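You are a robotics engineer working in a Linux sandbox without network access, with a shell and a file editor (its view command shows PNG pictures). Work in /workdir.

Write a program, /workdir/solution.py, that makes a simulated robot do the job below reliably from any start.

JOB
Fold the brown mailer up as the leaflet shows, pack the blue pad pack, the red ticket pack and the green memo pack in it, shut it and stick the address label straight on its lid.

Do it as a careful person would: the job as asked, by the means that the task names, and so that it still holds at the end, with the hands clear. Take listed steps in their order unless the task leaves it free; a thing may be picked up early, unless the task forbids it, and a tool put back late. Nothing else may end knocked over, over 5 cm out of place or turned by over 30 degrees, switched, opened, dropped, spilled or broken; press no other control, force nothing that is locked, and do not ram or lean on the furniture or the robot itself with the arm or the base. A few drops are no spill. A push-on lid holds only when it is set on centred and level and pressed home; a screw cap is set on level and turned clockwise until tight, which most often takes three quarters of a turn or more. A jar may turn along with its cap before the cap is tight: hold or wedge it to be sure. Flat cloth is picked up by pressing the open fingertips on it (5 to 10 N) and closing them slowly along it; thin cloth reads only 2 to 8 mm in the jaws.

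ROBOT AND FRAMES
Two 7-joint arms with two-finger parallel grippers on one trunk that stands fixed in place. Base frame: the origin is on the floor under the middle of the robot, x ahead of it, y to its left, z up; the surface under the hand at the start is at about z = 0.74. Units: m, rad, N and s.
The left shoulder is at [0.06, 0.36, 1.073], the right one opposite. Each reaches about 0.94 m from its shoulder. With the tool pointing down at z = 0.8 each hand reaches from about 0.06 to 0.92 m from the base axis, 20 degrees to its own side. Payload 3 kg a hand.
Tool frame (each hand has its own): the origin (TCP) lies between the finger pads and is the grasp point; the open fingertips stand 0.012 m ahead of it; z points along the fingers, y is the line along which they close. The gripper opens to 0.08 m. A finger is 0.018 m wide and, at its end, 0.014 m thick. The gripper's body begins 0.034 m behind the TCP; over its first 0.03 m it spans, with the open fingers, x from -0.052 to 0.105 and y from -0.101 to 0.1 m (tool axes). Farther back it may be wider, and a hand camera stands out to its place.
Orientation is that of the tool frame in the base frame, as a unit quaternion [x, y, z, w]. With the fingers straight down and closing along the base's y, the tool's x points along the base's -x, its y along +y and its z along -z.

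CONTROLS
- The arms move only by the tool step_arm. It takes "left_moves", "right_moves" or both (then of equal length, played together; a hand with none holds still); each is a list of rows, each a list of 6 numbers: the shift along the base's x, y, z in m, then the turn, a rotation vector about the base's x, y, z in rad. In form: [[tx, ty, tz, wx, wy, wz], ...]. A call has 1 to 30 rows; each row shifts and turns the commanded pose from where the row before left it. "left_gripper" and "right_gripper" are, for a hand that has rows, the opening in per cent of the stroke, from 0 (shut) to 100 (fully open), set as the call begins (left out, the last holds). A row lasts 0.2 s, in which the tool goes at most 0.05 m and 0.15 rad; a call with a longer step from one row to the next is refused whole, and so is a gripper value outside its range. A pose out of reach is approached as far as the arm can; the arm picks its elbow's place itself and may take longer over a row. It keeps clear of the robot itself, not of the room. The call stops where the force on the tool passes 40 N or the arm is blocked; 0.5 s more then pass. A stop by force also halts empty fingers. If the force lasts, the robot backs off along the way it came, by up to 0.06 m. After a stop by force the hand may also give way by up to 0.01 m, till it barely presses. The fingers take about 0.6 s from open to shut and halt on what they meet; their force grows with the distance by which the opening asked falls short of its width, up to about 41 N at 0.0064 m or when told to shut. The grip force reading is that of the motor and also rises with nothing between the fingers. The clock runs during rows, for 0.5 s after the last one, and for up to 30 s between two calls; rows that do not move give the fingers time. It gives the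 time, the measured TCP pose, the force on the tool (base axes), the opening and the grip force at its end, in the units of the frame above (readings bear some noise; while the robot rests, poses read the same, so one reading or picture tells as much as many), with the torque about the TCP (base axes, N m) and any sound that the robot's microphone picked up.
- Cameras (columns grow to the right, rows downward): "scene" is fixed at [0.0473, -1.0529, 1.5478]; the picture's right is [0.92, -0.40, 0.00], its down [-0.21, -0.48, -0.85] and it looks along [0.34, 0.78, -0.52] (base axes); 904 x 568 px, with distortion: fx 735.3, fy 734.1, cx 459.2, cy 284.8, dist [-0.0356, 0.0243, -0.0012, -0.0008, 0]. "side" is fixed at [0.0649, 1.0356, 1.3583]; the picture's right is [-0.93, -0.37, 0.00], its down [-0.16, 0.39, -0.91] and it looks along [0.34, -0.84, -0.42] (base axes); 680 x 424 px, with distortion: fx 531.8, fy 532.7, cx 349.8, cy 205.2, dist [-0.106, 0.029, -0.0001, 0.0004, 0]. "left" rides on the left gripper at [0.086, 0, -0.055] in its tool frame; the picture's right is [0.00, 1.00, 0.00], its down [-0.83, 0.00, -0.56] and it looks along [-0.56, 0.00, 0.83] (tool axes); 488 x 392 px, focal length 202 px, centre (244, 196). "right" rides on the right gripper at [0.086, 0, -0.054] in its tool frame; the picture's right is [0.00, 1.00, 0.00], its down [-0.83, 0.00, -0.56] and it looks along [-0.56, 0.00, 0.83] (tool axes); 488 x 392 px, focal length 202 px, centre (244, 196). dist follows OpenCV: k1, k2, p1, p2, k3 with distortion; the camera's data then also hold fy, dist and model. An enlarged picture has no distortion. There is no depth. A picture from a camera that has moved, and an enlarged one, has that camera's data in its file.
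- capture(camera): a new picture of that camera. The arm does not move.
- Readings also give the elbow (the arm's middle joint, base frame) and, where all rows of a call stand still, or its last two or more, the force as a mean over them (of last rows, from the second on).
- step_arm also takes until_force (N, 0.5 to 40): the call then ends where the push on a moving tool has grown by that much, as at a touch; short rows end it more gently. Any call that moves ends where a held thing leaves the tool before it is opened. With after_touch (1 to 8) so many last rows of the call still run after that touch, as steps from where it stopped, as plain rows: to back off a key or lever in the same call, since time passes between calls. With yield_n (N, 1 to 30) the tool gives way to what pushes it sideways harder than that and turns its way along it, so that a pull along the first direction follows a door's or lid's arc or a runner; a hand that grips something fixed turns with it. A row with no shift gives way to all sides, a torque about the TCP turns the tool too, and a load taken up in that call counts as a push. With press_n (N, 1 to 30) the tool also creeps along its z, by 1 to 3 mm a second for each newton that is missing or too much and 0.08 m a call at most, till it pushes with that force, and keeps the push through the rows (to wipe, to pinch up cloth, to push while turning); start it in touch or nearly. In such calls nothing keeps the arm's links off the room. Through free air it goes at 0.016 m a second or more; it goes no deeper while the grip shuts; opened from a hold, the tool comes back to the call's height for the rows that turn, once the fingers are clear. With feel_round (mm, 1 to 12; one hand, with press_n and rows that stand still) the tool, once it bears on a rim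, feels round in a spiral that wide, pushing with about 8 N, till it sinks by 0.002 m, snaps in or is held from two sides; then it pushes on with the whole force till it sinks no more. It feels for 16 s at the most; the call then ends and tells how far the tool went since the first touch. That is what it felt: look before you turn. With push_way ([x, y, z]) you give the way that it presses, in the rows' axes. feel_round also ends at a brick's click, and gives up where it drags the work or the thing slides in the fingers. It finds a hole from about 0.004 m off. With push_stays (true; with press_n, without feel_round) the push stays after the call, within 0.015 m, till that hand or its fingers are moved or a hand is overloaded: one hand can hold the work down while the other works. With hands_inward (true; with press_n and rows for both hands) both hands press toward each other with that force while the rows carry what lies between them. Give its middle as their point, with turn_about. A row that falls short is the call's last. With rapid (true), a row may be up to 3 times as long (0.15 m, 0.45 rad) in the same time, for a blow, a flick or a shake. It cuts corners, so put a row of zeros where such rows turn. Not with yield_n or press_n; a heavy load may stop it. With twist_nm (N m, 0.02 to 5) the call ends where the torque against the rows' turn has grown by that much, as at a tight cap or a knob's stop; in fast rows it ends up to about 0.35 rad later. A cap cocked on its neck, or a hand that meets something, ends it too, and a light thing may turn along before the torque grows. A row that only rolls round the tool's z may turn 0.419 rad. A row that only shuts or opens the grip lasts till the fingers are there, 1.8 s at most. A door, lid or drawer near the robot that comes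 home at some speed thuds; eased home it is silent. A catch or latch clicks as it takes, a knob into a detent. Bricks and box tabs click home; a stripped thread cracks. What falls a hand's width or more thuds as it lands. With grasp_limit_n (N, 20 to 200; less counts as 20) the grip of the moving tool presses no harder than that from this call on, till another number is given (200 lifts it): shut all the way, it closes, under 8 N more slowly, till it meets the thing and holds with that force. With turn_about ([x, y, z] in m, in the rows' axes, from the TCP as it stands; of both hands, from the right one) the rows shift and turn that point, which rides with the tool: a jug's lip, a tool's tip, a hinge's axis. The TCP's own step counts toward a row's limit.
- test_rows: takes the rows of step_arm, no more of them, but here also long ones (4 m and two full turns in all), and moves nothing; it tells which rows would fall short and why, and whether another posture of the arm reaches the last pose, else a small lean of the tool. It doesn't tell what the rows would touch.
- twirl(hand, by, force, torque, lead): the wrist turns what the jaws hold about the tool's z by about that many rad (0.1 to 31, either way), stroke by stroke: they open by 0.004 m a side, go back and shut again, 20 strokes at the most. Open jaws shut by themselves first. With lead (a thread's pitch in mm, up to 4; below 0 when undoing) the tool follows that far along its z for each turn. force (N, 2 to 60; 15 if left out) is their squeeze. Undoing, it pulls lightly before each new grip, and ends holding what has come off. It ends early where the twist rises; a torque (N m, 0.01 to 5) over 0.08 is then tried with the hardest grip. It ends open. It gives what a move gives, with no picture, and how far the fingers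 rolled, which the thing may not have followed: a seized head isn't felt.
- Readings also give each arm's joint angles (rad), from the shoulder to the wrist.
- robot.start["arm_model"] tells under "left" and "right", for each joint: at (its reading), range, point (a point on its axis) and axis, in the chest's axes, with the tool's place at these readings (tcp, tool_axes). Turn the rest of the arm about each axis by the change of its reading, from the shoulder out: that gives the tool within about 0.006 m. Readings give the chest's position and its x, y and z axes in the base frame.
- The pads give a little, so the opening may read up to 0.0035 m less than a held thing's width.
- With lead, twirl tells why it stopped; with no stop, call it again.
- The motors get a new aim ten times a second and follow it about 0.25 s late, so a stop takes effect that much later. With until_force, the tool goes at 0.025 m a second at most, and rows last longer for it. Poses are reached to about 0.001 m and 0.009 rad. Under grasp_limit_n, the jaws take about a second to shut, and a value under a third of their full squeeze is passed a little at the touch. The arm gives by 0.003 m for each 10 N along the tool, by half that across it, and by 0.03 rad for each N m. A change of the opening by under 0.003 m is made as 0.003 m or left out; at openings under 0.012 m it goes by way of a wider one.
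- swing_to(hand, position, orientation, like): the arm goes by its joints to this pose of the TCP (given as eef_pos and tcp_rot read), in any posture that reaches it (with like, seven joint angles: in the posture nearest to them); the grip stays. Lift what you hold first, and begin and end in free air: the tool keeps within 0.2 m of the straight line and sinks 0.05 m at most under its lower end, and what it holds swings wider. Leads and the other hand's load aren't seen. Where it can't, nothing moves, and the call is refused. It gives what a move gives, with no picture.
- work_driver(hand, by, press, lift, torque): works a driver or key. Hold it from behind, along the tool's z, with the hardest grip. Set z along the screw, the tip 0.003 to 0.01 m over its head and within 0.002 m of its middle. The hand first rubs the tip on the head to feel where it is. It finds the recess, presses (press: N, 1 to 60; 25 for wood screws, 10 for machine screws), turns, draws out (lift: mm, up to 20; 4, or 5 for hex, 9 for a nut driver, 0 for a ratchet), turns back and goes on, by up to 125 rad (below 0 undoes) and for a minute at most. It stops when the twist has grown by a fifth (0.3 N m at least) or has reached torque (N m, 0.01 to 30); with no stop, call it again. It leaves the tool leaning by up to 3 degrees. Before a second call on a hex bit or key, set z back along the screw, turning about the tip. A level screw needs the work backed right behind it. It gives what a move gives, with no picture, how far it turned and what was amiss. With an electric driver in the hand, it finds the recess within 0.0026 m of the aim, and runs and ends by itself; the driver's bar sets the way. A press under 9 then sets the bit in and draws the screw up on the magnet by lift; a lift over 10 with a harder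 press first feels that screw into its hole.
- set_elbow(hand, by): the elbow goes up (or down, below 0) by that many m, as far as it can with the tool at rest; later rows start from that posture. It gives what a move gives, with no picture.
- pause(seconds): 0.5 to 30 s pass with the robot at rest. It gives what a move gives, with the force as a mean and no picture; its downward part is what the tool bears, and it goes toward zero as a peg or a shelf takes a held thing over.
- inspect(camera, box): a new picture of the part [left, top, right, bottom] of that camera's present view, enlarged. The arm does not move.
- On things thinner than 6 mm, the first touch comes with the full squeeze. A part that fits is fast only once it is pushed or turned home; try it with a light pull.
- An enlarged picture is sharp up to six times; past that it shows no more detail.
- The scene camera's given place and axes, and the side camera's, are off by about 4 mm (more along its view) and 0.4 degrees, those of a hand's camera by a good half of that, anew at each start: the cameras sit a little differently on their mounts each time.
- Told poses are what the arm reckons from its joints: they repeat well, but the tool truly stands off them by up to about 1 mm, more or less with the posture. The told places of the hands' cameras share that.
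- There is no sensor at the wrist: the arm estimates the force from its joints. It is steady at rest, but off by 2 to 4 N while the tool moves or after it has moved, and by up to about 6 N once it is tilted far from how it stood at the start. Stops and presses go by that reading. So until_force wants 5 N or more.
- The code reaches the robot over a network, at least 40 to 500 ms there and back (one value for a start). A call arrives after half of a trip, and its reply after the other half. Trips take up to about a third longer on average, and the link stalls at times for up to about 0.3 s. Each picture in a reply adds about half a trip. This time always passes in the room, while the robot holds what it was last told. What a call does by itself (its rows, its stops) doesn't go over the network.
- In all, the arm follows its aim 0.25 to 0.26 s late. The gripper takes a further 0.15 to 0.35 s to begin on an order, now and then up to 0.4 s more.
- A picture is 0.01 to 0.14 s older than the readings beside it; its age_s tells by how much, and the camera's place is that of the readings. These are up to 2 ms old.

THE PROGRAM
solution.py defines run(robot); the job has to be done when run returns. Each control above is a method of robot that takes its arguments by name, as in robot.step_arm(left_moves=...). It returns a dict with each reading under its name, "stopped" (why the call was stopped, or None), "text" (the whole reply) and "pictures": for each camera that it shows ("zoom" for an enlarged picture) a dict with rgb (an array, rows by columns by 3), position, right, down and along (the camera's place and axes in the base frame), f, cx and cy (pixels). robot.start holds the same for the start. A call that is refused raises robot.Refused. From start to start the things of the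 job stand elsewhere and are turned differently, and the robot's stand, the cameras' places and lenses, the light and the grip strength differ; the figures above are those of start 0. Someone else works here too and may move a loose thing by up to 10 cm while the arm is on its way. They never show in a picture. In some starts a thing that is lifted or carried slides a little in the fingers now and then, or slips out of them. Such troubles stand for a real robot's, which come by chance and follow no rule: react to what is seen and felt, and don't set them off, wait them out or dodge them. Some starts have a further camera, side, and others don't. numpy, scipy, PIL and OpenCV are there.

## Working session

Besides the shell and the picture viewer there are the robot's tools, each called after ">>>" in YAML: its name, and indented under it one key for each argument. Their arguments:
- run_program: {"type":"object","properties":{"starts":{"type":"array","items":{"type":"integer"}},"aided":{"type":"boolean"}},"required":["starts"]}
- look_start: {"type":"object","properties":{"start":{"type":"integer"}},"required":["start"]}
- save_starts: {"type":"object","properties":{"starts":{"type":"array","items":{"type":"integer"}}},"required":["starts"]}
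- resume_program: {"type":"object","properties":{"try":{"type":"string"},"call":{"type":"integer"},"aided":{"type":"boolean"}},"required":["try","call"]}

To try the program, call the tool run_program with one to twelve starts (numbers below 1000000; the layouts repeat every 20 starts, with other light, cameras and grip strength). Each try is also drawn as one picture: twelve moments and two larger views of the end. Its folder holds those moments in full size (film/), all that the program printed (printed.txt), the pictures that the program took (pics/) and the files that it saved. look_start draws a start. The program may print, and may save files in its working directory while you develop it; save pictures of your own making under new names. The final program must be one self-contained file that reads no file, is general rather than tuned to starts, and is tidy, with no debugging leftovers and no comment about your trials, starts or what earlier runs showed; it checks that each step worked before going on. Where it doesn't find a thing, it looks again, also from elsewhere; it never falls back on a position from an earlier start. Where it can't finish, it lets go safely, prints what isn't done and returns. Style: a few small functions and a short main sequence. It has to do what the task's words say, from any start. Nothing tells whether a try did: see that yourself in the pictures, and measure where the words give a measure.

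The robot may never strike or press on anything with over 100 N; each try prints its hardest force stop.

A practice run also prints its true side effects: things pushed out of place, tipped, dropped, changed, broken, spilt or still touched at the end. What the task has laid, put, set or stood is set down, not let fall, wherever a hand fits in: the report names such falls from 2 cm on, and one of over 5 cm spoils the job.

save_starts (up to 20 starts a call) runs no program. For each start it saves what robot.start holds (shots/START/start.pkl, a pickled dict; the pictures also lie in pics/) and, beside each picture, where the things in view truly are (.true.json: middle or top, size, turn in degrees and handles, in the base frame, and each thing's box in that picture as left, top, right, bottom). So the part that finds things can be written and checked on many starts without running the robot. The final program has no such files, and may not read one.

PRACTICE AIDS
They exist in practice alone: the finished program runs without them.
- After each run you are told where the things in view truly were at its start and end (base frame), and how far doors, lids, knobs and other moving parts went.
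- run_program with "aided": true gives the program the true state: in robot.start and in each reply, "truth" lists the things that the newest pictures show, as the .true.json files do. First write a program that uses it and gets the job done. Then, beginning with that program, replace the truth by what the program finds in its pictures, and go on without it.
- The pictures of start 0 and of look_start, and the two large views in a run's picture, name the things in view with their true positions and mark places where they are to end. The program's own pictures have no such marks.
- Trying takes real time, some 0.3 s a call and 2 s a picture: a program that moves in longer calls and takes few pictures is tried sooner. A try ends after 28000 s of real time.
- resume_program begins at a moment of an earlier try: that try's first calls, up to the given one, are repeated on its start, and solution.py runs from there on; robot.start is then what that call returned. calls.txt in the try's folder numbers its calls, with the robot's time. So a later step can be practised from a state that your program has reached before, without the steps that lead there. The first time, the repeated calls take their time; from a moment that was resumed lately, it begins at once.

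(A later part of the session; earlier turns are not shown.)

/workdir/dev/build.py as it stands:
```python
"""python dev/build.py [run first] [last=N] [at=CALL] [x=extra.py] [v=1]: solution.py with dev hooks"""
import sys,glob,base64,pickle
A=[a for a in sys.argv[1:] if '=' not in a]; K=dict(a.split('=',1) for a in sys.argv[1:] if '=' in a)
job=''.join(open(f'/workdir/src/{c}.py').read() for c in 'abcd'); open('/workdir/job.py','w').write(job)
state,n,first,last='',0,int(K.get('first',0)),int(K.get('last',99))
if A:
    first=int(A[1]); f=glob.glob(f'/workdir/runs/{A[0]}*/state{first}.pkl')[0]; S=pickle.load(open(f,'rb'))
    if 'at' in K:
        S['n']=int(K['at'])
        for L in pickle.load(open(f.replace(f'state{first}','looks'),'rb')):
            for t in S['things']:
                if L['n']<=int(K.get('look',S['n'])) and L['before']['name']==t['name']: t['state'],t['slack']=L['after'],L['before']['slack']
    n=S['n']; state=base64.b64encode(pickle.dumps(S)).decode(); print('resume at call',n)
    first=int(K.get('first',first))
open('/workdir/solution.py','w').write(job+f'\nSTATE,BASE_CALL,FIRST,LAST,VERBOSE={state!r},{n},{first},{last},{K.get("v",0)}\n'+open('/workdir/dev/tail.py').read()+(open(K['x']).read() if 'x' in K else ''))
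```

```bash
cd /workdir && cat src/b.py; cat dev/tail.py
```

```text
# -------------------------------------------------------------------- arms

HAND_BALLS = np.array([(0, 0, -250, 46), (0, 0, -185, 47), (0, 0, -135, 42), (92, 0, -64, 20), (-32, 0, -63, 24)]
                      + [(0, y, z, 22) for y in (-84, -30, 30, 84) for z in (-85, -57)]
                      + [(0, y, 0, 13) for y in (-40, 0, 40)], float)
LINK_RADII = np.array([56, 45, 58, 70, 50])
ELBOW = 3
RADII = np.r_[LINK_RADII, HAND_BALLS[:, 3]]
FLANGE, WRIST_OFFSET = 207, 88
MAST = np.array([-230, 0])
PARKED = np.array([0, -0.35, 0, 2.6, 0.25, 0.85, -1.6])


class Arm:
    """An arm's kinematics, worked out for many postures at once."""

    def __init__(self, model, chest, sign):
        self.sign = sign
        self.zero, self.limits = np.array(model['at']), np.array(model['range'])
        self.points = 1000 * (np.array(model['point']) + chest) - TABLE
        self.tcp = 1000 * (np.array(model['tcp']) + chest) - TABLE
        self.axes = np.array([unit(np.array(axis)) for axis in model['axis']])
        self.tool_axes = np.array(model['tool_axes']).T
        self.cross = np.array([np.cross(np.eye(3), axis) for axis in self.axes])

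    def forward(self, joints):
        angles = (joints - self.zero)[..., None, None]
        turns = np.eye(3) + np.sin(angles) * self.cross + (1 - np.cos(angles)) * (self.cross @ self.cross)
        turn, shift = np.tile(np.eye(3), (len(joints), 1, 1)), 0
        points, axes = np.empty((2, len(joints), 7, 3))
        for i in range(7):
            points[:, i], axes[:, i] = turn @ self.points[i] + shift, turn @ self.axes[i]
            turn = turn @ turns[:, i]
            shift = points[:, i] - turn @ self.points[i]
        return turn @ self.tcp + shift, turn @ self.tool_axes, points, axes

    def toward(self, joints, pose, shoulders=None):
        """A least-motion step toward the pose, as the arm takes it; also gives the Jacobians."""
        tcp, turn, points, axes = self.forward(joints)
        error = np.c_[pose[..., :3, 3] - tcp,
                      200 * Rotation.from_matrix(pose[..., :3, :3] @ turn.swapaxes(1, 2)).as_rotvec()]
        columns = np.concatenate([np.cross(axes, tcp[:, None] - points), 200 * axes], 2)
        jacobian = columns.swapaxes(1, 2)
        inverse = columns @ np.linalg.inv(jacobian @ columns + 10 * np.eye(6))
        change = (inverse @ error[..., None])[..., 0]
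        if shoulders is not None:
            change += (np.eye(7) - inverse @ jacobian)[..., 0] * (shoulders - joints[:, 0])[:, None]
        return joints + change * np.minimum(1, 0.3 / (np.abs(change).max(1, keepdims=True) + 1e-9)), jacobian

    def postures(self, pose):
        """Postures that reach a parking pose, from one end of the shoulder's swing to the other."""
        x, y = (pose[:3, 3] - self.points[0])[:2]
        shoulders = self.axes[0, 2] * np.arctan2(y, x) + np.arange(-1.3, 1.31, 0.1)
        joints = np.tile(PARKED, (len(shoulders), 1))
        for k in range(43):
            joints = self.toward(joints, pose, shoulders if k < 40 else None)[0]
        return joints

    def follow(self, joints, pose):
        """The next postures on the way and their balls, with their margins.

        The margins are those to the joints' limits, to a singularity and to the robot's mast.
        """
        joints, jacobian = self.toward(joints, pose)
        balls = self.balls(joints)
        to_limits = np.minimum(joints - self.limits[:, 0], self.limits[:, 1] - joints)
        to_singularity = np.linalg.svd(jacobian, compute_uv=False)[:, -1]
        to_mast = np.linalg.norm(balls[:, ELBOW, :2] - MAST, axis=1) - 190
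        return joints, balls, np.c_[to_limits / 0.3, to_singularity / 50, to_mast / 60]

    def balls(self, joints):
        """The middles of the balls that fill the forearm and the hand."""
        tcp, turn, points, axes = self.forward(joints)
        wrist, elbow, bulge = points[:, 4], points[:, 3], -self.sign * axes[:, 5]
        links = [wrist + 75 * bulge, 0.7 * wrist + 0.3 * elbow + 60 * bulge,
                 0.44 * wrist + 0.56 * elbow, elbow, wrist]
        return np.concatenate([np.stack(links, 1), tcp[:, None] + HAND_BALLS[:, :3] @ turn.swapaxes(1, 2)], 1)

    def stretch(self, poses, places, least=240):
        """For each of a thing's places, how far the poses in its axes take the wrist out of easy reach."""
        flanges = poses[:, :3, 3] - FLANGE * poses[:, :3, 2]
        few = np.unique(np.rint(flanges / 20), axis=0, return_index=True)[1]
        flanges, tcps = (spread_over(places, points[few]) for points in (flanges, poses[:, :3, 3]))
        arms = flanges - self.points[0]
        along = (arms * (tcps - flanges)).sum(2) / FLANGE
        reach = np.hypot(along, np.sqrt(np.abs((arms ** 2).sum(2) - along ** 2)) - WRIST_OFFSET)
        return np.maximum(reach.max(1) - 675, 0) + np.maximum(least - reach.min(1), 0)


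def room_between(first, second):
    """The margin between two arms' balls, for each pair of their postures; the hands may come close."""
    links = len(LINK_RADII)
    gaps = cdist(first.reshape(-1, 3), second.reshape(-1, 3)).reshape(len(first), len(RADII), len(second), -1)
    gaps -= RADII[:, None, None] + RADII
    return (np.minimum(gaps[:, :links].min((1, 3)), gaps[..., :links].min((1, 3))) - 10) / 50


def gripper_solids(opening):
    """The fingers and the palm, in the tool's axes."""
    finger = np.r_[prism(oblong(-10, 10, 0, 14), -34, 13), prism(oblong(-12, 12, 0, 27), -34, -22)] + opening / 2 * V
    return finger, finger * (1, -1, 1), prism(oblong(-21, 21, -101, 101), -45, -34)


def strain(margins):
    return np.clip(1 - margins, 0, 3) ** 2


def upright(pose, share=1.0):
    """The pose turned by a share of the way to pointing straight down."""
    axis = np.cross(pose[:3, 2], -H)
    angle = np.degrees(np.arccos(np.clip(-pose[2, 2], -1, 1)))
    return moved(pose, turn=np.clip(share, 0, 1) * angle * axis / (np.linalg.norm(axis) + 1e-9))


class Hand:
    """One hand. `aim` is its commanded pose; during a rehearsal its moves only go into the script."""

    def __init__(self, bench, name, sign):
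        self.bench, self.name, self.sign, self.out = bench, name, sign, sign * V
        start = bench.robot.start
        self.arm = Arm(start['arm_model'][name], np.array(start['chest position']), sign)
        self.mount, self.table_colour = np.zeros(6), None
        self.parked = self.has_label = False
        self.push = None
        self.aim = self.measured()

    @property
    def other(self):
        return self.bench.right if self is self.bench.left else self.bench.left

    def reading(self, what):
        return np.array(self.bench.readings[f'{self.name}_{what}'])

    def measured(self):
        turn = Rotation.from_quat(self.reading('tcp_rot')).as_rotvec(degrees=True)
        return rigid(1000 * self.reading('eef_pos') - TABLE, turn)

    def holds(self, least, most):
        return self.bench.rehearsing or least < 1000 * self.reading('gripper_width') < most

    def view(self, hiding=()):
        picture = self.bench.robot.capture(camera=self.name)['pictures'][self.name]
        if self.table_colour is None:
            self.table_colour = table_colour(picture['rgb'])
        own = [placed(self.measured(), solid) for solid in gripper_solids(1000 * self.reading('gripper_width'))]
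        return View(picture, self.table_colour, self.mount, [*own, *hiding])

    def sees(self, thing):
        return self.bench.rehearsing or showing(thing, [self.view()]) > 0.3

    def rows(self, poses, step, turn_step):
        """Rows that lead through the poses, each with the index of the pose it heads for."""
        rows = []
        for i, (start, end) in enumerate(zip([self.aim, *poses], poses)):
            count, shift, turn = steps_between(start, end, step, turn_step)
            rows += [(i, [*shift / 1000, *np.radians(turn)])] * count
        return rows

    def play(self, poses, grip, step, turn, wait, options):
        """Send the rows; returns why they were stopped, if they were, and the poses that are left."""
        rows = self.rows(poses, step, turn) + [(len(poses) - 1, [0] * 6)] * wait
        opening = {} if grip is None else {f'{self.name}_gripper': min(grip / 0.8, 100)}
        self.bench.last_moved = self
        for first in range(0, len(rows), 30):
            batch = rows[first:first + 30]
            reply = self.bench.call('step_arm', **{f'{self.name}_moves': [row for _, row in batch]},
                                    **(opening if first == 0 else {}), **options)
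            if reply['stopped'] or 'out of reach' in reply['text']:
                self.aim = self.measured()
                nearest = min(range(batch[0][0], batch[-1][0] + 1),
                              key=lambda i: np.linalg.norm(poses[i][:3, 3] - self.aim[:3, 3]))
                return reply['stopped'] or 'out of reach', poses[nearest:]
        self.aim = poses[-1]
        return None, ()

    def go(self, *poses, grip=None, step=30, turn=7, wait=1, **options):
        """Move through the poses, `step` and `turn` to a row; True if it ended at a touch.

        It goes on where card leaves the fingers, and after one jolt to a slow or to a resting hand.
        """
        poses, self.parked, self.push = poses or (self.aim,), False, None
        if self.bench.rehearsing:
            self.bench.script += [(self, pose, False) for pose in traced([self.aim, *poses])]
            self.aim = poses[-1]
            return True
        jolts = 0
        while True:
            why, poses = self.play(poses, grip, step, turn, wait, options)
            if not why:
                return False
            jolt, own = 'passed its limit' in why, f'({self.other.name} hand)' not in why
            jolts += jolt
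            if jolt:
                self.other.renew_push()
            if own and ('press_n' in options or 'as much as was asked' in why or (jolt and 'until_force' in options)):
                return True
            if not ('left the tool' in why or (jolt and jolts == 1 and (step <= 15 or not own))):
                self.bench.last_moved = self
                raise Trouble(f'{self.name} hand: {why}')

    def reckon(self):
        """Take the measured pose for the commanded one; only right in free air."""
        if not self.bench.rehearsing:
            self.aim = self.measured()

    def grip(self, opening, **options):
        self.go(grip=opening, step=10, wait=5, **options)

    def rise(self, height, step=10):
        self.go(rigid(height * H) @ self.aim, step=step)
        self.reckon()

    def touch(self, pose, above=7, force=6):
        """Come down on something that is expected at the pose."""
        self.go(rigid(above * H) @ pose, step=10)
        beyond = 0 if self.bench.rehearsing else 9
        if not self.go(rigid(-beyond * H) @ pose, step=2, wait=0, until_force=force):
            raise Trouble(f'{self.name} hand: nothing under the fingers')

    def press(self, force):
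        self.go(wait=8, press_n=force, push_way=[0, 0, -1], push_stays=True)
        self.push = force

    def renew_push(self):
        """Press again after a stop by force, which ends a lasting push."""
        if self.push:
            self.aim = self.measured()
            self.press(self.push)

    def heading(self, pose):
        """How far the tool's x is turned outward from the robot, on the side the wrist can turn."""
        x = upright(pose)[:3, 0]
        return (np.degrees(np.arctan2(x @ self.out, -x[0])) + 125) % 360 - 125

    def travel(self, pose, grip=None, height=200):
        """Go up, over and down to the pose."""
        height = max(height, pose[2, 3])
        start, end = (upright(moved(p, max(height - p[2, 3], 0) * H), (height - p[2, 3]) / 200)
                      for p in (self.aim, pose))
        way = [start, end, pose]
        if abs(self.heading(start) - self.heading(end)) > 120:
            heading = (self.heading(start) + self.heading(end)) / 2
            way.insert(1, tool((start + end)[:3, 3] / 2, -H, arc(-U, self.out, heading), (0, 0, 0)))
        self.go(*way, grip=grip, step=45, turn=8)
        self.reckon()

    def park(self):
        """Stand off beside the mailer, with the camera on it."""
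        point = (470, self.bench.mailer.state['y'] + 290 * self.sign, 260)
        self.travel(tool(point, lean(self.out, 12), self.out), grip=80)
        self.parked = True

    def look_down(self):
        place = self.bench.mailer.state
        self.travel(tool((place['x'] - 50, place['y'] + 190 * self.sign, 270), lean(U, 24), -U), height=290)

    def strains(self, postures, script):
        """How hard the script is from each posture, if the other hand takes its best ones whenever it is free to."""
        other = self.other
        joints = {self: postures, other: other.reading('joint angles')[None]}
        balls = {hand: hand.arm.balls(joints[hand]) for hand in joints}
        margins = {hand: np.ones((1, 1)) for hand in joints}
        total, room = 0, np.ones((1, 1))

        def least_of_other():
            return (strain(room) + strain(margins[other]).sum(1)).min(1)

        for hand, pose, free in script:
            if free and hand is self:
                break
            if free:
                total += least_of_other()
                joints[other], margins[other], room = other.arm.postures(pose), np.ones((1, 1)), 1
            joints[hand], balls[hand], present = hand.arm.follow(joints[hand], pose)
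            margins[hand] = np.minimum(margins[hand], present)
            room = np.minimum(room, room_between(balls[self], balls[other]))
        return total + least_of_other() + strain(margins[self]).sum(1)

    def take_posture(self, scripts):
        """Swing, in place, to the posture that is best for the easiest of the scripts; returns which that is."""
        postures = np.r_[self.arm.postures(self.aim), [self.reading('joint angles')]]
        strains = np.array([self.strains(postures, script) + 0.1 * rank for rank, script in enumerate(scripts)])
        sure = 0.3 * strains[:, :-3] + 0.4 * strains[:, 1:-2] + 0.3 * strains[:, 2:-1]
        easiest, best = np.unravel_index((sure + 1e-3 * np.abs(postures[1:-2, 0])).argmin(), sure.shape)
        nearest = np.abs(postures[1:-2] - postures[-1]).max(1).argmin()
        if max(strains[easiest, -1], sure[easiest, nearest]) > sure.min() + 0.02:
            self.bench.call('swing_to', hand=self.name, like=list(postures[best + 1]),
                            position=list((self.aim[:3, 3] + TABLE) / 1000),
                            orientation=list(Rotation.from_matrix(self.aim[:3, :3]).as_quat()))
            self.reckon()
        return easiest


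# ---------------------------------------------------------------- dev hooks
import base64, pickle, sys, time, traceback
np.set_printoptions(precision=1, suppress=True, linewidth=200)
import builtins
LOG = open('log.txt', 'w')
def log(*a):
    builtins.print(*a, file=LOG, flush=True)
    if VERBOSE: builtins.print(*a)
def print(*a):
    builtins.print(*a, file=LOG, flush=True); builtins.print(' '.join(map(str, a))[:170])
SHORT = lambda n: (n.replace('brown mailer ', '').replace('lid wing', 'wing').replace('wall top', 'top').replace(' wall', '').replace(' flap', ''))
TINY = lambda n: n.replace('left ', 'l').replace('right ', 'r').replace('front ear', 'fe').replace('back ear', 'be')
class Spy:
    def __init__(s, robot):
        s.r, s.start, s.Refused, s.n, s.truth, s.t, s.looks = robot, dict(robot.start), robot.Refused, BASE_CALL, {}, 0, []
        s.note(s.start)
    def note(s, r):
        for t in r.get('truth') or []: s.truth[t['name']] = dict(t, when=s.n)
        s.t = r.get('time_s', s.t)
    def __getattr__(s, name):
        def f(**k):
            s.n += 1
            try: r = getattr(s.r, name)(**k)
            except s.Refused: s.n -= 1; raise
            s.note(r)
            odd = [l for l in r['text'].split('\n') if any(w in l for w in ('heard', 'out of reach', 'fell short', 'meet'))]
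            if (r.get('stopped') and 'as much as was asked' not in r['stopped']) or odd:
                (log if 'click' in str(odd) else print)(f'   #{s.n} {where()}', (r.get('stopped') or '')[:90], [l[:110] for l in odd])
            elif r.get('stopped'): log(f'   #{s.n} {where()} touch', [round(float(np.linalg.norm(r[h + '_force']))) for h in ('left', 'right')], r['stopped'][:100] if s.n < 60 else '')
            if name == 'step_arm' and 'press_n' not in k:
                for h in ('left', 'right'):
                    if h + '_moves' in k and np.linalg.norm(r[h + '_force']) > 15: log(f'   #{s.n} {where()} {h} F', np.array(r[h + '_force']))
            return r
        return f
def where():
    f = sys._getframe(2)
    while f.f_code.co_name in ('go', 'play', 'travel', 'call', 'touch', 'rise', 'approach', 'grip', 'press', 'take_posture', 'view', '<listcomp>', '<lambda>', 'locate', 'look', 'recognise', 'spy_recognise', 'perform'): f = f.f_back
    return f.f_code.co_name
_recognise, _fit, _view, _best = Bench.recognise, fit, Hand.view, Bench.best_place
def spy_view(hand, *a):
    v = _view(hand, *a); v.call, v.hand, v.width = hand.bench.robot.n, hand.name, 1000 * hand.reading('gripper_width'); return v
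def spy_fit(thing, views, *a):
    thing.q = _fit(thing, views, *a); return thing.q
def versus(spy, thing):
    T = {n: t for n, t in spy.truth.items() if t['when'] >= spy.n - 3}; o = ''
    t = T.get(thing.name)
    if t:
        e = thing.place - [1000 * t['centre'][0], 1000 * t['centre'][1], t['yaw'] + 90 * (thing.colour in ('brown', 'white'))]
        e[2] = (e[2] + 90) % 180 - 90; o = f' err{e}' + (f" tilt{t['tilt']}" if t['tilt'] > 1 else '')
    if thing.colour == 'brown':
        now = {SHORT(n): t['now'] for n, t in T.items() if 'now' in t}
        o += ' ' + ' '.join(f'{TINY(k)}={thing.state[k]:.0f}' + (f'/{now[k]:.0f}' if k in now else '') for k in thing.panels
                            if k in thing.fresh0 or abs(now.get(k, thing.state[k]) - thing.state[k]) > 4)
    if thing.colour == 'white': o += f" slope{thing.state['slope']:.0f} pitch{thing.state['pitch']:.0f} z{thing.state['z']:.0f}"
    return o
def spy_recognise(bench, thing, views):
    thing.q = 0
    before = copy(thing); before.state, before.slack = dict(thing.state), dict(thing.slack); thing.fresh0 = list(thing.fresh)
    ok = _recognise(bench, thing, views); spy = bench.robot; shown = showing(thing, views)
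    spy.looks.append(dict(n=spy.n, before=vars(before), after=dict(thing.state), ok=ok, views=[(v.call, v.hand) for v in views], widths=[v.width for v in views],
                          truth={n: t for n, t in spy.truth.items() if t['when'] >= spy.n - 3},
                          cams={h.name: (h.mount.copy(), h.table_colour) for h in bench.hands}))
    text = versus(spy, thing)
    if True:
        (log if ok else print)(f' #{spy.n} {spy.t:.0f}s {where()} {thing.colour}{"" if ok else " NOT FOUND"} {thing.place} q{thing.q:.2f} s{shown:.2f}{text}')
    return ok
def spy_best(bench, *a, **k):
    place = _best(bench, *a, **k)
    if not bench.rehearsing: log('  place', place if not isinstance(place, dict) else np.array(list(place.values())))
    return place
Bench.recognise, fit, Hand.view, Bench.best_place = spy_recognise, spy_fit, spy_view, spy_best
def snapshot(bench):
    return dict(n=bench.robot.n, start={k: bench.robot.start[k] for k in ('arm_model', 'chest position')},
                things=[vars(t) for t in (bench.mailer, bench.label, *bench.packs)],
                hands=[{k: v for k, v in vars(h).items() if k not in ('bench', 'arm', 'go')} for h in bench.hands],
                maps={k: np.packbits(getattr(bench, k)) for k in ('table', 'clutter') if getattr(bench, k) is not None})
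def run(robot):
    spy = Spy(robot); state = pickle.loads(base64.b64decode(STATE)) if STATE else None
    if state: spy.start.update(state['start'])
    bench = Bench(spy)
    if state:
        for t, d in zip((bench.mailer, bench.label, *bench.packs), state['things']): t.state.update(d['state']); t.slack, t.fresh = d['slack'], d['fresh']
        for h, d in zip(bench.hands, state['hands']): vars(h).update(d); h.reckon()
        for k, m in state['maps'].items(): setattr(bench, k, np.unpackbits(m)[:GRID[..., 0].size].reshape(GRID.shape[:2]) > 0)
    t0 = time.process_time()
    try:
        SETUP(bench); i = FIRST - 1
        for i, (name, stage) in list(enumerate(STAGES))[FIRST:LAST]:
            pickle.dump(snapshot(bench), open(f'state{i}.pkl', 'wb'))
            log(f'== {i} {name} #{spy.n} {spy.t:.0f}s cpu {time.process_time() - t0:.0f}')
            if not succeeds(bench, name, stage): print('NOT DONE'); break
        else: pickle.dump(snapshot(bench), open(f'state{i + 1}.pkl', 'wb')); print(f'END #{spy.n} {spy.t:.0f}s cpu {time.process_time() - t0:.0f}')
    except Exception: traceback.print_exc(file=sys.stdout)
    pickle.dump(spy.looks, open('looks.pkl', 'wb'))
def SETUP(bench): pass
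def probe(bench, hand, tag='', keys=('outer', 'top', 'inner'), camera='scene'):
    spy = bench.robot; F, w, clicks = hand.reading('force'), 1000 * hand.reading('gripper_width'), bench.clicks
    g = hand.reading('grasp_force'); spy.capture(camera=camera); T = spy.truth
    now = {SHORT(n): t['now'] for n, t in T.items() if 'now' in t and t['when'] == spy.n}; m = T['brown mailer']
    e = np.linalg.inv(bench.mailer.frame) @ [1000 * m['centre'][0], 1000 * m['centre'][1], 1000 * m['centre'][2] - 740, 1]
    R = bench.mailer.frame[:3, :3]
    if keys[0] == 'outer':
        a = np.radians(np.cumsum([now.get(f'{hand.name} {k}', np.nan) for k in keys])); tab = 83.2 + 1.5j + np.exp(1j * a) @ [71, 6.7, 72]
        p = (np.linalg.inv(bench.mailer.frame) @ hand.measured() @ [0, 0, 12, 1]); tag += f' tab{tab.real:.1f},{tab.imag:.1f} tip{p[1] * hand.sign:.1f},{p[2]:.1f} '
    print(f'#{spy.n} {tag}', *[f"{now.get(k if k in now else f'{hand.name} {k}', np.nan):.0f}" for k in keys], f"b{now.get('back', np.nan):.0f} f{now.get('front', np.nan):.0f} t{m['tilt']}",
          np.rint(e[:3]).astype(int), f'w{w:.0f} g{g:.0f}', np.rint(F @ R).astype(int), 'CLICK' * (clicks > getattr(bench, 'clicks0', 0))); bench.clicks0 = clicks
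def probing(bench, hand, **k):
    go = hand.go
    def probed(*a, **o):
        r = go(*a, **o)
        if not bench.rehearsing: probe(bench, hand, str(sys._getframe(1).f_lineno), **k)
        return r
    hand.go = probed
```

```bash
cd /workdir && export OMP_NUM_THREADS=1 OPENBLAS_NUM_THREADS=1 && python dev/build.py && python -c "import solution" && cat src/a.py
```

```text
"""Fold a mailer up, pack it, shut it and label it.

Lengths are in mm and angles in degrees, and heights count from the table top.
Poses are 4x4 matrices. Each thing has its own axes U, V and H (up); the
mailer's U points from its front wall to its lid, and its V to the left.
"""
from copy import copy
from functools import partial

import cv2
import numpy as np
from scipy.spatial.distance import cdist
from scipy.spatial.transform import Rotation

U, V, H = np.eye(3)
TABLE = 740 * H


class Trouble(Exception):
    """A step did not go as it should."""


# ---------------------------------------------------------------- geometry

def unit(vector):
    return vector / np.linalg.norm(vector)


def arc(first, second, angle):
    """The direction that lies at `angle` from `first` toward `second`."""
    return first * np.cos(np.radians(angle)) + second * np.sin(np.radians(angle))


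def rigid(origin=(0, 0, 0), turn=(0, 0, 0)):
    pose = np.eye(4)
    pose[:3, :3] = cv2.Rodrigues(np.radians(turn, dtype=float))[0]
    pose[:3, 3] = origin
    return pose


def about(point, turn):
    """The rotation by the vector `turn` about `point`."""
    return rigid(point, turn) @ rigid(np.negative(point))


def placed(pose, points):
    return points @ pose[:3, :3].T + pose[:3, 3]


def turned(vector, turn):
    return placed(rigid(turn=turn), vector)


def lean(toward, angle):
    """The direction of fingers that point down while the hand leans `toward` by `angle`."""
    return -arc(H, toward, angle)


def tool(point, z, x, at=(0, 0, 12)):
    """The tool pose with axes z and x that has the tool's point `at` on `point`."""
    x = unit(x - z * (x @ z))
    pose = rigid(point)
    pose[:3, :3] = np.c_[x, np.cross(z, x), z]
    return pose @ rigid(np.negative(at))


def twist(start, end):
    """The shift and the turn that lead from one pose to another."""
    turn = Rotation.from_matrix(end[:3, :3] @ start[:3, :3].T).as_rotvec(degrees=True)
    return end[:3, 3] - start[:3, 3], turn


def moved(pose, shift=(0, 0, 0), turn=(0, 0, 0)):
    return rigid(shift) @ about(pose[:3, 3], turn) @ pose


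def steps_between(start, end, step, turn_step):
    shift, turn = twist(start, end)
    count = int(max(np.linalg.norm(shift) / step, np.linalg.norm(turn) / turn_step)) + 1
    return count, shift / count, turn / count


def traced(path):
    """Closely spaced poses along a path."""
    poses = []
    for start, end in zip(path, path[1:]):
        count, shift, turn = steps_between(start, end, 15, 3)
        poses += [moved(start, k * shift, k * turn) for k in range(1, count + 1)]
    return poses


def oblong(u0, u1, v0, v1):
    return [(u0, v0), (u1, v0), (u1, v1), (u0, v1)]


def prism(outline, bottom, top):
    return np.array([(u, v, h) for h in (bottom, top) for u, v in outline], float)


# ------------------------------------------------------------------ things

CARD = 3.0
MID = CARD / 2
BASE_U, BASE_V = 51.6, 83.2
WALL, WALL_TOP, LID = 71.0, 6.7, 99.9
EAR_V, WING_V = 80.0, 72.0
RIM = 74.0
PACK_HEIGHT, PACK_GRIP = 16.0, 8.0
LOWEST_TIP = 38.0
LABEL_HEIGHT, LABEL_SAG, LAYING_TURN = 75.5, 33, 1.0
SIDE_FOLDS = 'outer', 'top', 'inner'
FRONT_CREASE = -BASE_U * U + MID * H
BACK_CREASE = BASE_U * U + MID * H
LABEL_CORNER = -23 * U - 17 * V
HOVER = 6.7 * V + 48 * H
FEEDER = prism(oblong(-30, 113, -59, 59), -LABEL_HEIGHT, 0)


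def mailer_panels():
    """name: (parent, point on the crease, axis of the crease, corners) of the flat blank."""
    tuck_half = [(222.4, 67.5), (266.5, 67.5), (276.5, 64.8), (283.8, 57.5), (286.5, 47.5)]
    ear = [(55.2, 80), (55.2, 127), (104.3, 127), (119, 101), (119.6, 80)]
    wing = [(125, 72), (127, 88), (134, 105), (149, 123), (169, 133.5), (194, 133.5), (215, 72)]
    panels = {
        'base': (None, U, U, oblong(-BASE_U, BASE_U, -BASE_V, BASE_V)),
        'front': ('base', -BASE_U * U, V, oblong(-122.4, -BASE_U, -80, 80)),
        'back': ('base', BASE_U * U, -V, oblong(BASE_U, 122.5, -80, 80)),
        'lid': ('back', 122.5 * U, -V, oblong(122.5, 222.4, -72, 72)),
        'tuck': ('lid', 222.4 * U, -V, tuck_half + [(u, -v) for u, v in tuck_half]),
    }
    for side, sign in (('left', 1), ('right', -1)):
        for name, parent, crease, outline in (
                ('front ear', 'front', EAR_V, [(-u, v) for u, v in ear]),
                ('back ear', 'back', EAR_V, ear),
                ('wing', 'lid', WING_V, wing),
                ('outer', 'base', BASE_V, oblong(-53, 53, BASE_V, 154.3)),
                ('top', f'{side} outer', 154.3, oblong(-49, 49, 154.3, 161)),
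                ('inner', f'{side} top', 161, [(-49, 161), (49, 161), (45, 230), (-45, 230)])):
            panels[f'{side} {name}'] = (parent, sign * crease * V, sign * U,
                                        [(u, sign * v) for u, v in outline])
    return {name: (parent, crease + MID * H, axis, prism(outline, 0, CARD))
            for name, (parent, crease, axis, outline) in panels.items()}


LABEL_PANELS = {'slope': (None, LABEL_CORNER, -U, prism(oblong(-30, 30, -40, 40), 0, 0.2))}


class Thing:
    """A thing of one colour, made of convex panels that may hinge on each other.

    `state` holds its place, its pitch about the back crease and each panel's fold;
    `slack` tells how far these may drift between two looks.
    """

    def __init__(self, name, colour, panels):
        self.name, self.colour, self.panels = name, colour, panels
        self.state = dict.fromkeys(['x', 'y', 'z', 'yaw', 'pitch', *panels], 0.0)
        self.slack = {'x': 10, 'y': 10, 'yaw': 5}
        self.fresh = []

    @property
    def frame(self):
        state = self.state
        return (rigid((state['x'], state['y'], state['z']), state['yaw'] * H)
                @ about(BASE_U * U, state['pitch'] * V))

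    @property
    def place(self):
        return np.array([self.state[key] for key in ('x', 'y', 'yaw')])

    def put(self, frame):
        """Take the thing to lie flat in this frame."""
        self.state.update(zip('xyz', frame[:3, 3]), yaw=np.degrees(np.arctan2(frame[1, 0], frame[0, 0])))

    def expect(self, fold, angle):
        """Note a fold that is being made, for the next look to measure."""
        self.state[fold], self.slack[fold] = angle, 3
        self.fresh = [*self.fresh, fold]

    def fix(self, fold, angle):
        self.state[fold] = angle
        self.slack.pop(fold, None)
        self.fresh = [other for other in self.fresh if other != fold]

    def tool(self, *where):
        return self.frame @ tool(*where)

    def solids(self, frame):
        poses, solids = {None: frame}, []
        for name, (parent, crease, axis, corners) in self.panels.items():
            fold = self.state[name]
            poses[name] = poses[parent] @ about(crease, fold * axis) if fold else poses[parent]
            solids.append(placed(poses[name], corners))
        return solids


class Pack(Thing):
    def __init__(self, name, colour, length, width):
        top = prism(oblong(-length / 2, length / 2, -width / 2, width / 2), PACK_HEIGHT - 0.2, PACK_HEIGHT)
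        super().__init__(name, colour, {'top': (None, U, U, top)})
        self.length, self.width = length, width
        self.off_middle = length - 85


# ------------------------------------------------------------------ vision

ZOOM = 2
FARTHEST = 680


def log_colours(rgb):
    image = cv2.resize(rgb, None, fx=ZOOM, fy=ZOOM, interpolation=cv2.INTER_CUBIC)
    return np.log(cv2.GaussianBlur(image.astype(np.float32), (0, 0), 1.2) + 4)


def table_colour(rgb):
    logs = log_colours(rgb)
    red, blue = logs[..., 0] - logs[..., 1], logs[..., 2] - logs[..., 1]
    return np.median(logs[(red < -0.08) & (blue < 0) & (blue > -0.4)], axis=0)


def grown(mask, size):
    return cv2.dilate(mask.astype(np.uint8), np.ones((size, size), np.uint8)) > 0


def shrunk(mask, size):
    return ~grown(~mask, size)


class View:
    """A picture, sorted into colours by how they differ from the table's.

    `mount` is the camera's error on its mount: three shifts and three turns.
    What the solids `hiding` cover counts as no colour.
    """

    def __init__(self, picture, table, mount, hiding=()):
        self.eye = 1000 * np.array(picture['position']) - TABLE
        self.axes = np.array([picture[axis] for axis in ('right', 'down', 'along')])
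        self.focus = ZOOM * picture['f']
        self.centre = ZOOM * np.array([picture['cx'], picture['cy']]) - 0.5
        self.mount = mount
        logs = log_colours(picture['rgb']) - table
        light = logs[..., 1]
        red, blue = logs[..., 0] - light, logs[..., 2] - light
        overexposed = (logs + table).max(2) > np.log(250)
        grey = np.hypot(red - 0.22, blue - 0.18) < np.where(overexposed, 0.24, 0.15)
        like_table = (np.hypot(red, blue) < 0.2) & (blue < 0.12)
        glare = light > max(np.median(np.r_[light[like_table], 0]), 0) + 0.33
        self.masks = {
            'table': grown(shrunk(like_table & ~glare, 5), 5),
            'brown': np.hypot(red - 0.43, blue + 0.14) < 0.12,
            'blue': blue > 0.33,
            'red': (red > 0.65) & (blue > -0.1),
            'green': (blue < np.where(glare, 0.03, -0.25)) & (red < 0.1),
            'white': shrunk(grown(grey & (light > 0.25), 9), 9),
            'dark': grey & (light < 0.1),
        }
        hidden = np.zeros(light.shape, np.uint8)
        for solid in hiding:
            cv2.fillConvexPoly(hidden, cv2.convexHull(self.project(self.seen(solid)).astype(np.int32)), 1)
        self.masks = {colour: mask & ~grown(hidden, 9) for colour, mask in self.masks.items()}

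    def seen(self, points):
        """The points in the camera's axes."""
        return ((points - self.eye) @ self.axes.T - self.mount[:3]) @ rigid(turn=self.mount[3:])[:3, :3]

    def project(self, seen):
        return self.centre + self.focus * seen[..., :2] / np.maximum(seen[..., 2:], 5)

    def shows(self, colour, points):
        mask = np.pad(self.masks[colour], 1)
        pixels = np.clip(self.project(self.seen(points)) + 1.5, 0, np.array(mask.shape[::-1]) - 1).astype(int)
        return mask[pixels[..., 1], pixels[..., 0]]

    def patch(self, pack):
        """The convex patch of the pack's colour, across its print, where the pack is expected."""
        mask = grown(shrunk(self.masks[pack.colour], 3), 3)
        parts = cv2.connectedComponents(mask.astype(np.uint8))[1]
        pixels = np.argwhere(mask)[:, ::-1]
        numbers = parts[mask]
        pixels = pixels[np.isin(numbers, numbers[self.beyond(pixels, pack.solids(pack.frame)) < 2])]
        patch = np.zeros(mask.shape, np.uint8)
        if len(pixels):
            cv2.fillConvexPoly(patch, cv2.convexHull(pixels.astype(np.int32)), 1)
        return patch > 0

    def outline(self, thing):
        """Pixels, in the thing's neighbourhood, where its colour borders on a background that hides nothing."""
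        inside, outside, border = self.masks[thing.colour], self.masks['table'], 1
        if thing.colour == 'brown':
            border = 7
        elif thing.colour == 'white':
            outside = grown(outside | self.masks['dark'] | self.masks['brown'], 11) & ~inside
        else:
            outside = ~self.patch(thing)
        pixels = np.argwhere(~outside & grown(outside, 3) & grown(inside, border))[:, ::-1].astype(float)
        pixels = pixels[self.beyond(pixels, thing.solids(thing.frame)) < 150]
        return pixels[::len(pixels) // 700 + 1]

    def beyond(self, pixels, solids):
        """How far each pixel lies outside the solids' silhouette, in pixels or, close up, in 0.6 mm."""
        distances = []
        for solid in map(self.seen, solids):
            corners = self.project(solid)
            hull = cv2.convexHull(corners.astype(np.float32), returnPoints=False)[:, 0]
            corners, play = corners[hull], np.hypot(1, 0.6 * self.focus / np.maximum(solid[hull, 2:], 30))
            normals = (np.roll(corners, -1, axis=0) - corners) @ [[0, -1], [1, 0]]
            normals /= (np.linalg.norm(normals, axis=1, keepdims=True) + 1e-9) * (play + np.roll(play, -1)) / 2
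            distances.append((normals @ pixels.T - (normals * corners).sum(1)[:, None]).max(0))
        return np.min(distances, axis=0)


def probes(solids):
    """Points spread through the solids."""
    points = np.concatenate([solid.mean(0) + share * (solid - solid.mean(0))
                             for solid in solids for share in (0.85, 0.55, 0.2)])
    return points[::2 * (len(points) // 120) + 1]


def search(thing, views, places):
    """Put the thing at the one of the places that best matches the views."""
    marks = [(thing.colour, probes(thing.solids(np.eye(4))))]
    if thing.colour == 'white':
        marks.append(('dark', prism(oblong(45, 100, -45, 45), -15, 0)))
    yaws = np.arange(-90, 90, 7.5)
    scores = np.zeros((len(yaws), len(places)))
    for score, yaw in zip(scores, yaws):
        for colour, points in marks:
            points = places[:, None] + turned(points, yaw * H) + thing.state['z'] * H
            for view in views:
                score += view.shows(colour, points).mean(1) - view.shows('table', points).mean(1)
    turn, place = np.unravel_index(scores.argmax(), scores.shape)
    thing.state.update(x=places[place, 0], y=places[place, 1], yaw=yaws[turn])


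def settle(misfit, knobs):
    """Robust least squares over knobs (container, key, expected spread)."""
    start = np.array([values[key] for values, key, _ in knobs], float)
    spreads = np.array([spread for _, _, spread in knobs])

    def misfit_at(change):
        for (values, key, _), value in zip(knobs, start + change * spreads):
            values[key] = value
        return misfit()

    change, nudges = np.zeros(len(knobs)), np.eye(len(knobs))
    for scale in (16, 16, 8, 8, 4, 4, 3, 2, 2, 2):
        errors = misfit_at(change)
        slopes = np.array([misfit_at(change + 1e-3 * nudge) - errors for nudge in nudges]) / 1e-3
        weighted = slopes * (scale / (scale ** 2 + errors ** 2)) ** 2
        change -= np.linalg.solve(weighted @ slopes.T + nudges, weighted @ errors + change)
    return misfit_at(change)


def fit(thing, views, mounts=()):
    """Fit the thing's silhouette to the views; returns the share of its outline that agrees.

    Fresh folds may lie anywhere; where the views can't tell, they stay as expected.
    """
    outlines = [view.outline(thing) for view in views]
    blur, expected = [0.0], dict(thing.state)

    def misfit():
        solids = thing.solids(thing.frame)
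        return np.concatenate([view.beyond(pixels, solids) - blur[0]
                               for view, pixels in zip(views, outlines)])

    def cost(fold, angle):
        thing.state[fold] = angle
        points = probes(thing.solids(thing.frame))
        over_table = sum(view.shows('table', points).sum() for view in views)
        return np.minimum(np.abs(misfit()) / 10, 1).sum() + 6 * over_table + abs(angle - expected[fold]) / 8

    spreads = {**thing.slack, **dict.fromkeys(thing.fresh, 12)}
    knobs = [(thing.state, key, spread) for key, spread in spreads.items()] + [(blur, 0, 0.3)]
    knobs += [(mount, i, 2.5 if i < 3 else 0.3) for mount in mounts for i in range(6)]
    for _ in range(3):
        before = thing.place
        for fold in thing.fresh:
            thing.state[fold] = min(expected[fold] + np.arange(-100, 101, 10), key=lambda angle: cost(fold, angle))
        errors = np.abs(settle(misfit, knobs))
        if np.abs(thing.place - before).max() < 5:
            break
    return (errors < 3).sum() / max((errors < 25).sum(), 60)


def showing(thing, views):
    """How much of the thing shows its colour, less what shows bare table, in the best view."""
    points = probes(thing.solids(thing.frame))
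    return max(view.shows(thing.colour, points).mean() - view.shows('table', points).mean() for view in views)


# ------------------------------------------------------- room on the table

CELL = 5
GRID = np.moveaxis(np.mgrid[100:1100:CELL, -700:700:CELL, :1][..., 0], 0, -1)
TALL = 140


def cells(points):
    index = np.rint((points[..., :2] - GRID[0, 0, :2]) / CELL).astype(int)
    return np.clip(index[..., 0], 0, GRID.shape[0] - 1), np.clip(index[..., 1], 0, GRID.shape[1] - 1)


def footprint(solids):
    mask = np.zeros(GRID.shape[:2], np.uint8)
    for solid in solids:
        cv2.fillConvexPoly(mask, cv2.convexHull(np.column_stack(cells(solid)[::-1]).astype(np.int32)), 1)
    return mask > 0


def distances_to(mask):
    """Each cell's distance from the mask, below zero within it."""
    outside, inside = (cv2.distanceTransform(part.astype(np.uint8), cv2.DIST_L2, 5) for part in (~mask, mask))
    return CELL * np.clip(outside - inside, -100, 100)


def bare_table(views):
    seen = np.any([view.shows('table', GRID) for view in views], axis=0)
    count, parts = cv2.connectedComponents(grown(shrunk(seen, 3), 3).astype(np.uint8))
    sizes = np.bincount(parts.ravel(), minlength=2)
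    return (parts > 0) & (sizes[parts] > 300)


def thinned(balls):
    """One ball (x, y, z, radius) for each small cube of space."""
    return balls[np.unique(np.rint(balls / 12), axis=0, return_index=True)[1]]


def filled(solids):
    """Balls of no size all through the solids."""
    points = np.concatenate([(solid + share * (solid[:, None] - solid)).reshape(-1, 3)
                             for solid in solids for share in (0, 0.2, 0.4)])
    return thinned(np.c_[points, np.zeros(len(points))])


def spread_over(places, points):
    """A thing's points for each of the places (x, y, yaw)."""
    spots = (places[:, :1] + 1j * places[:, 1:2]
             + (points[:, 0] + 1j * points[:, 1]) * np.exp(1j * np.radians(places[:, 2:])))
    return np.stack(np.broadcast_arrays(spots.real, spots.imag, points[:, 2]), -1)


def below(balls, top):
    return thinned(balls[balls[:, 2] - balls[:, 3] < top] * (1, 1, 0, 1))


def lack(mask, balls, top, places, wanted):
    """For each place, how much the balls that reach below `top` lack of the wanted distance from the mask."""
    balls = below(balls, top)
    found = distances_to(mask)[cells(spread_over(places, balls))] - balls[:, 3]
    return wanted - found.min(1, initial=wanted)


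def covered(balls, top, places):
    """The cells under the balls that reach below `top`, at any of the places."""
    balls, mask = below(balls, top), np.zeros(GRID.shape[:2], np.uint8)
    for points in spread_over(places, balls):
        for row, column, radius in zip(*cells(points), balls[:, 3]):
            cv2.circle(mask, (int(column), int(row)), round(radius / CELL), 1, -1)
    return shrunk(grown(mask, 7), 7)
```

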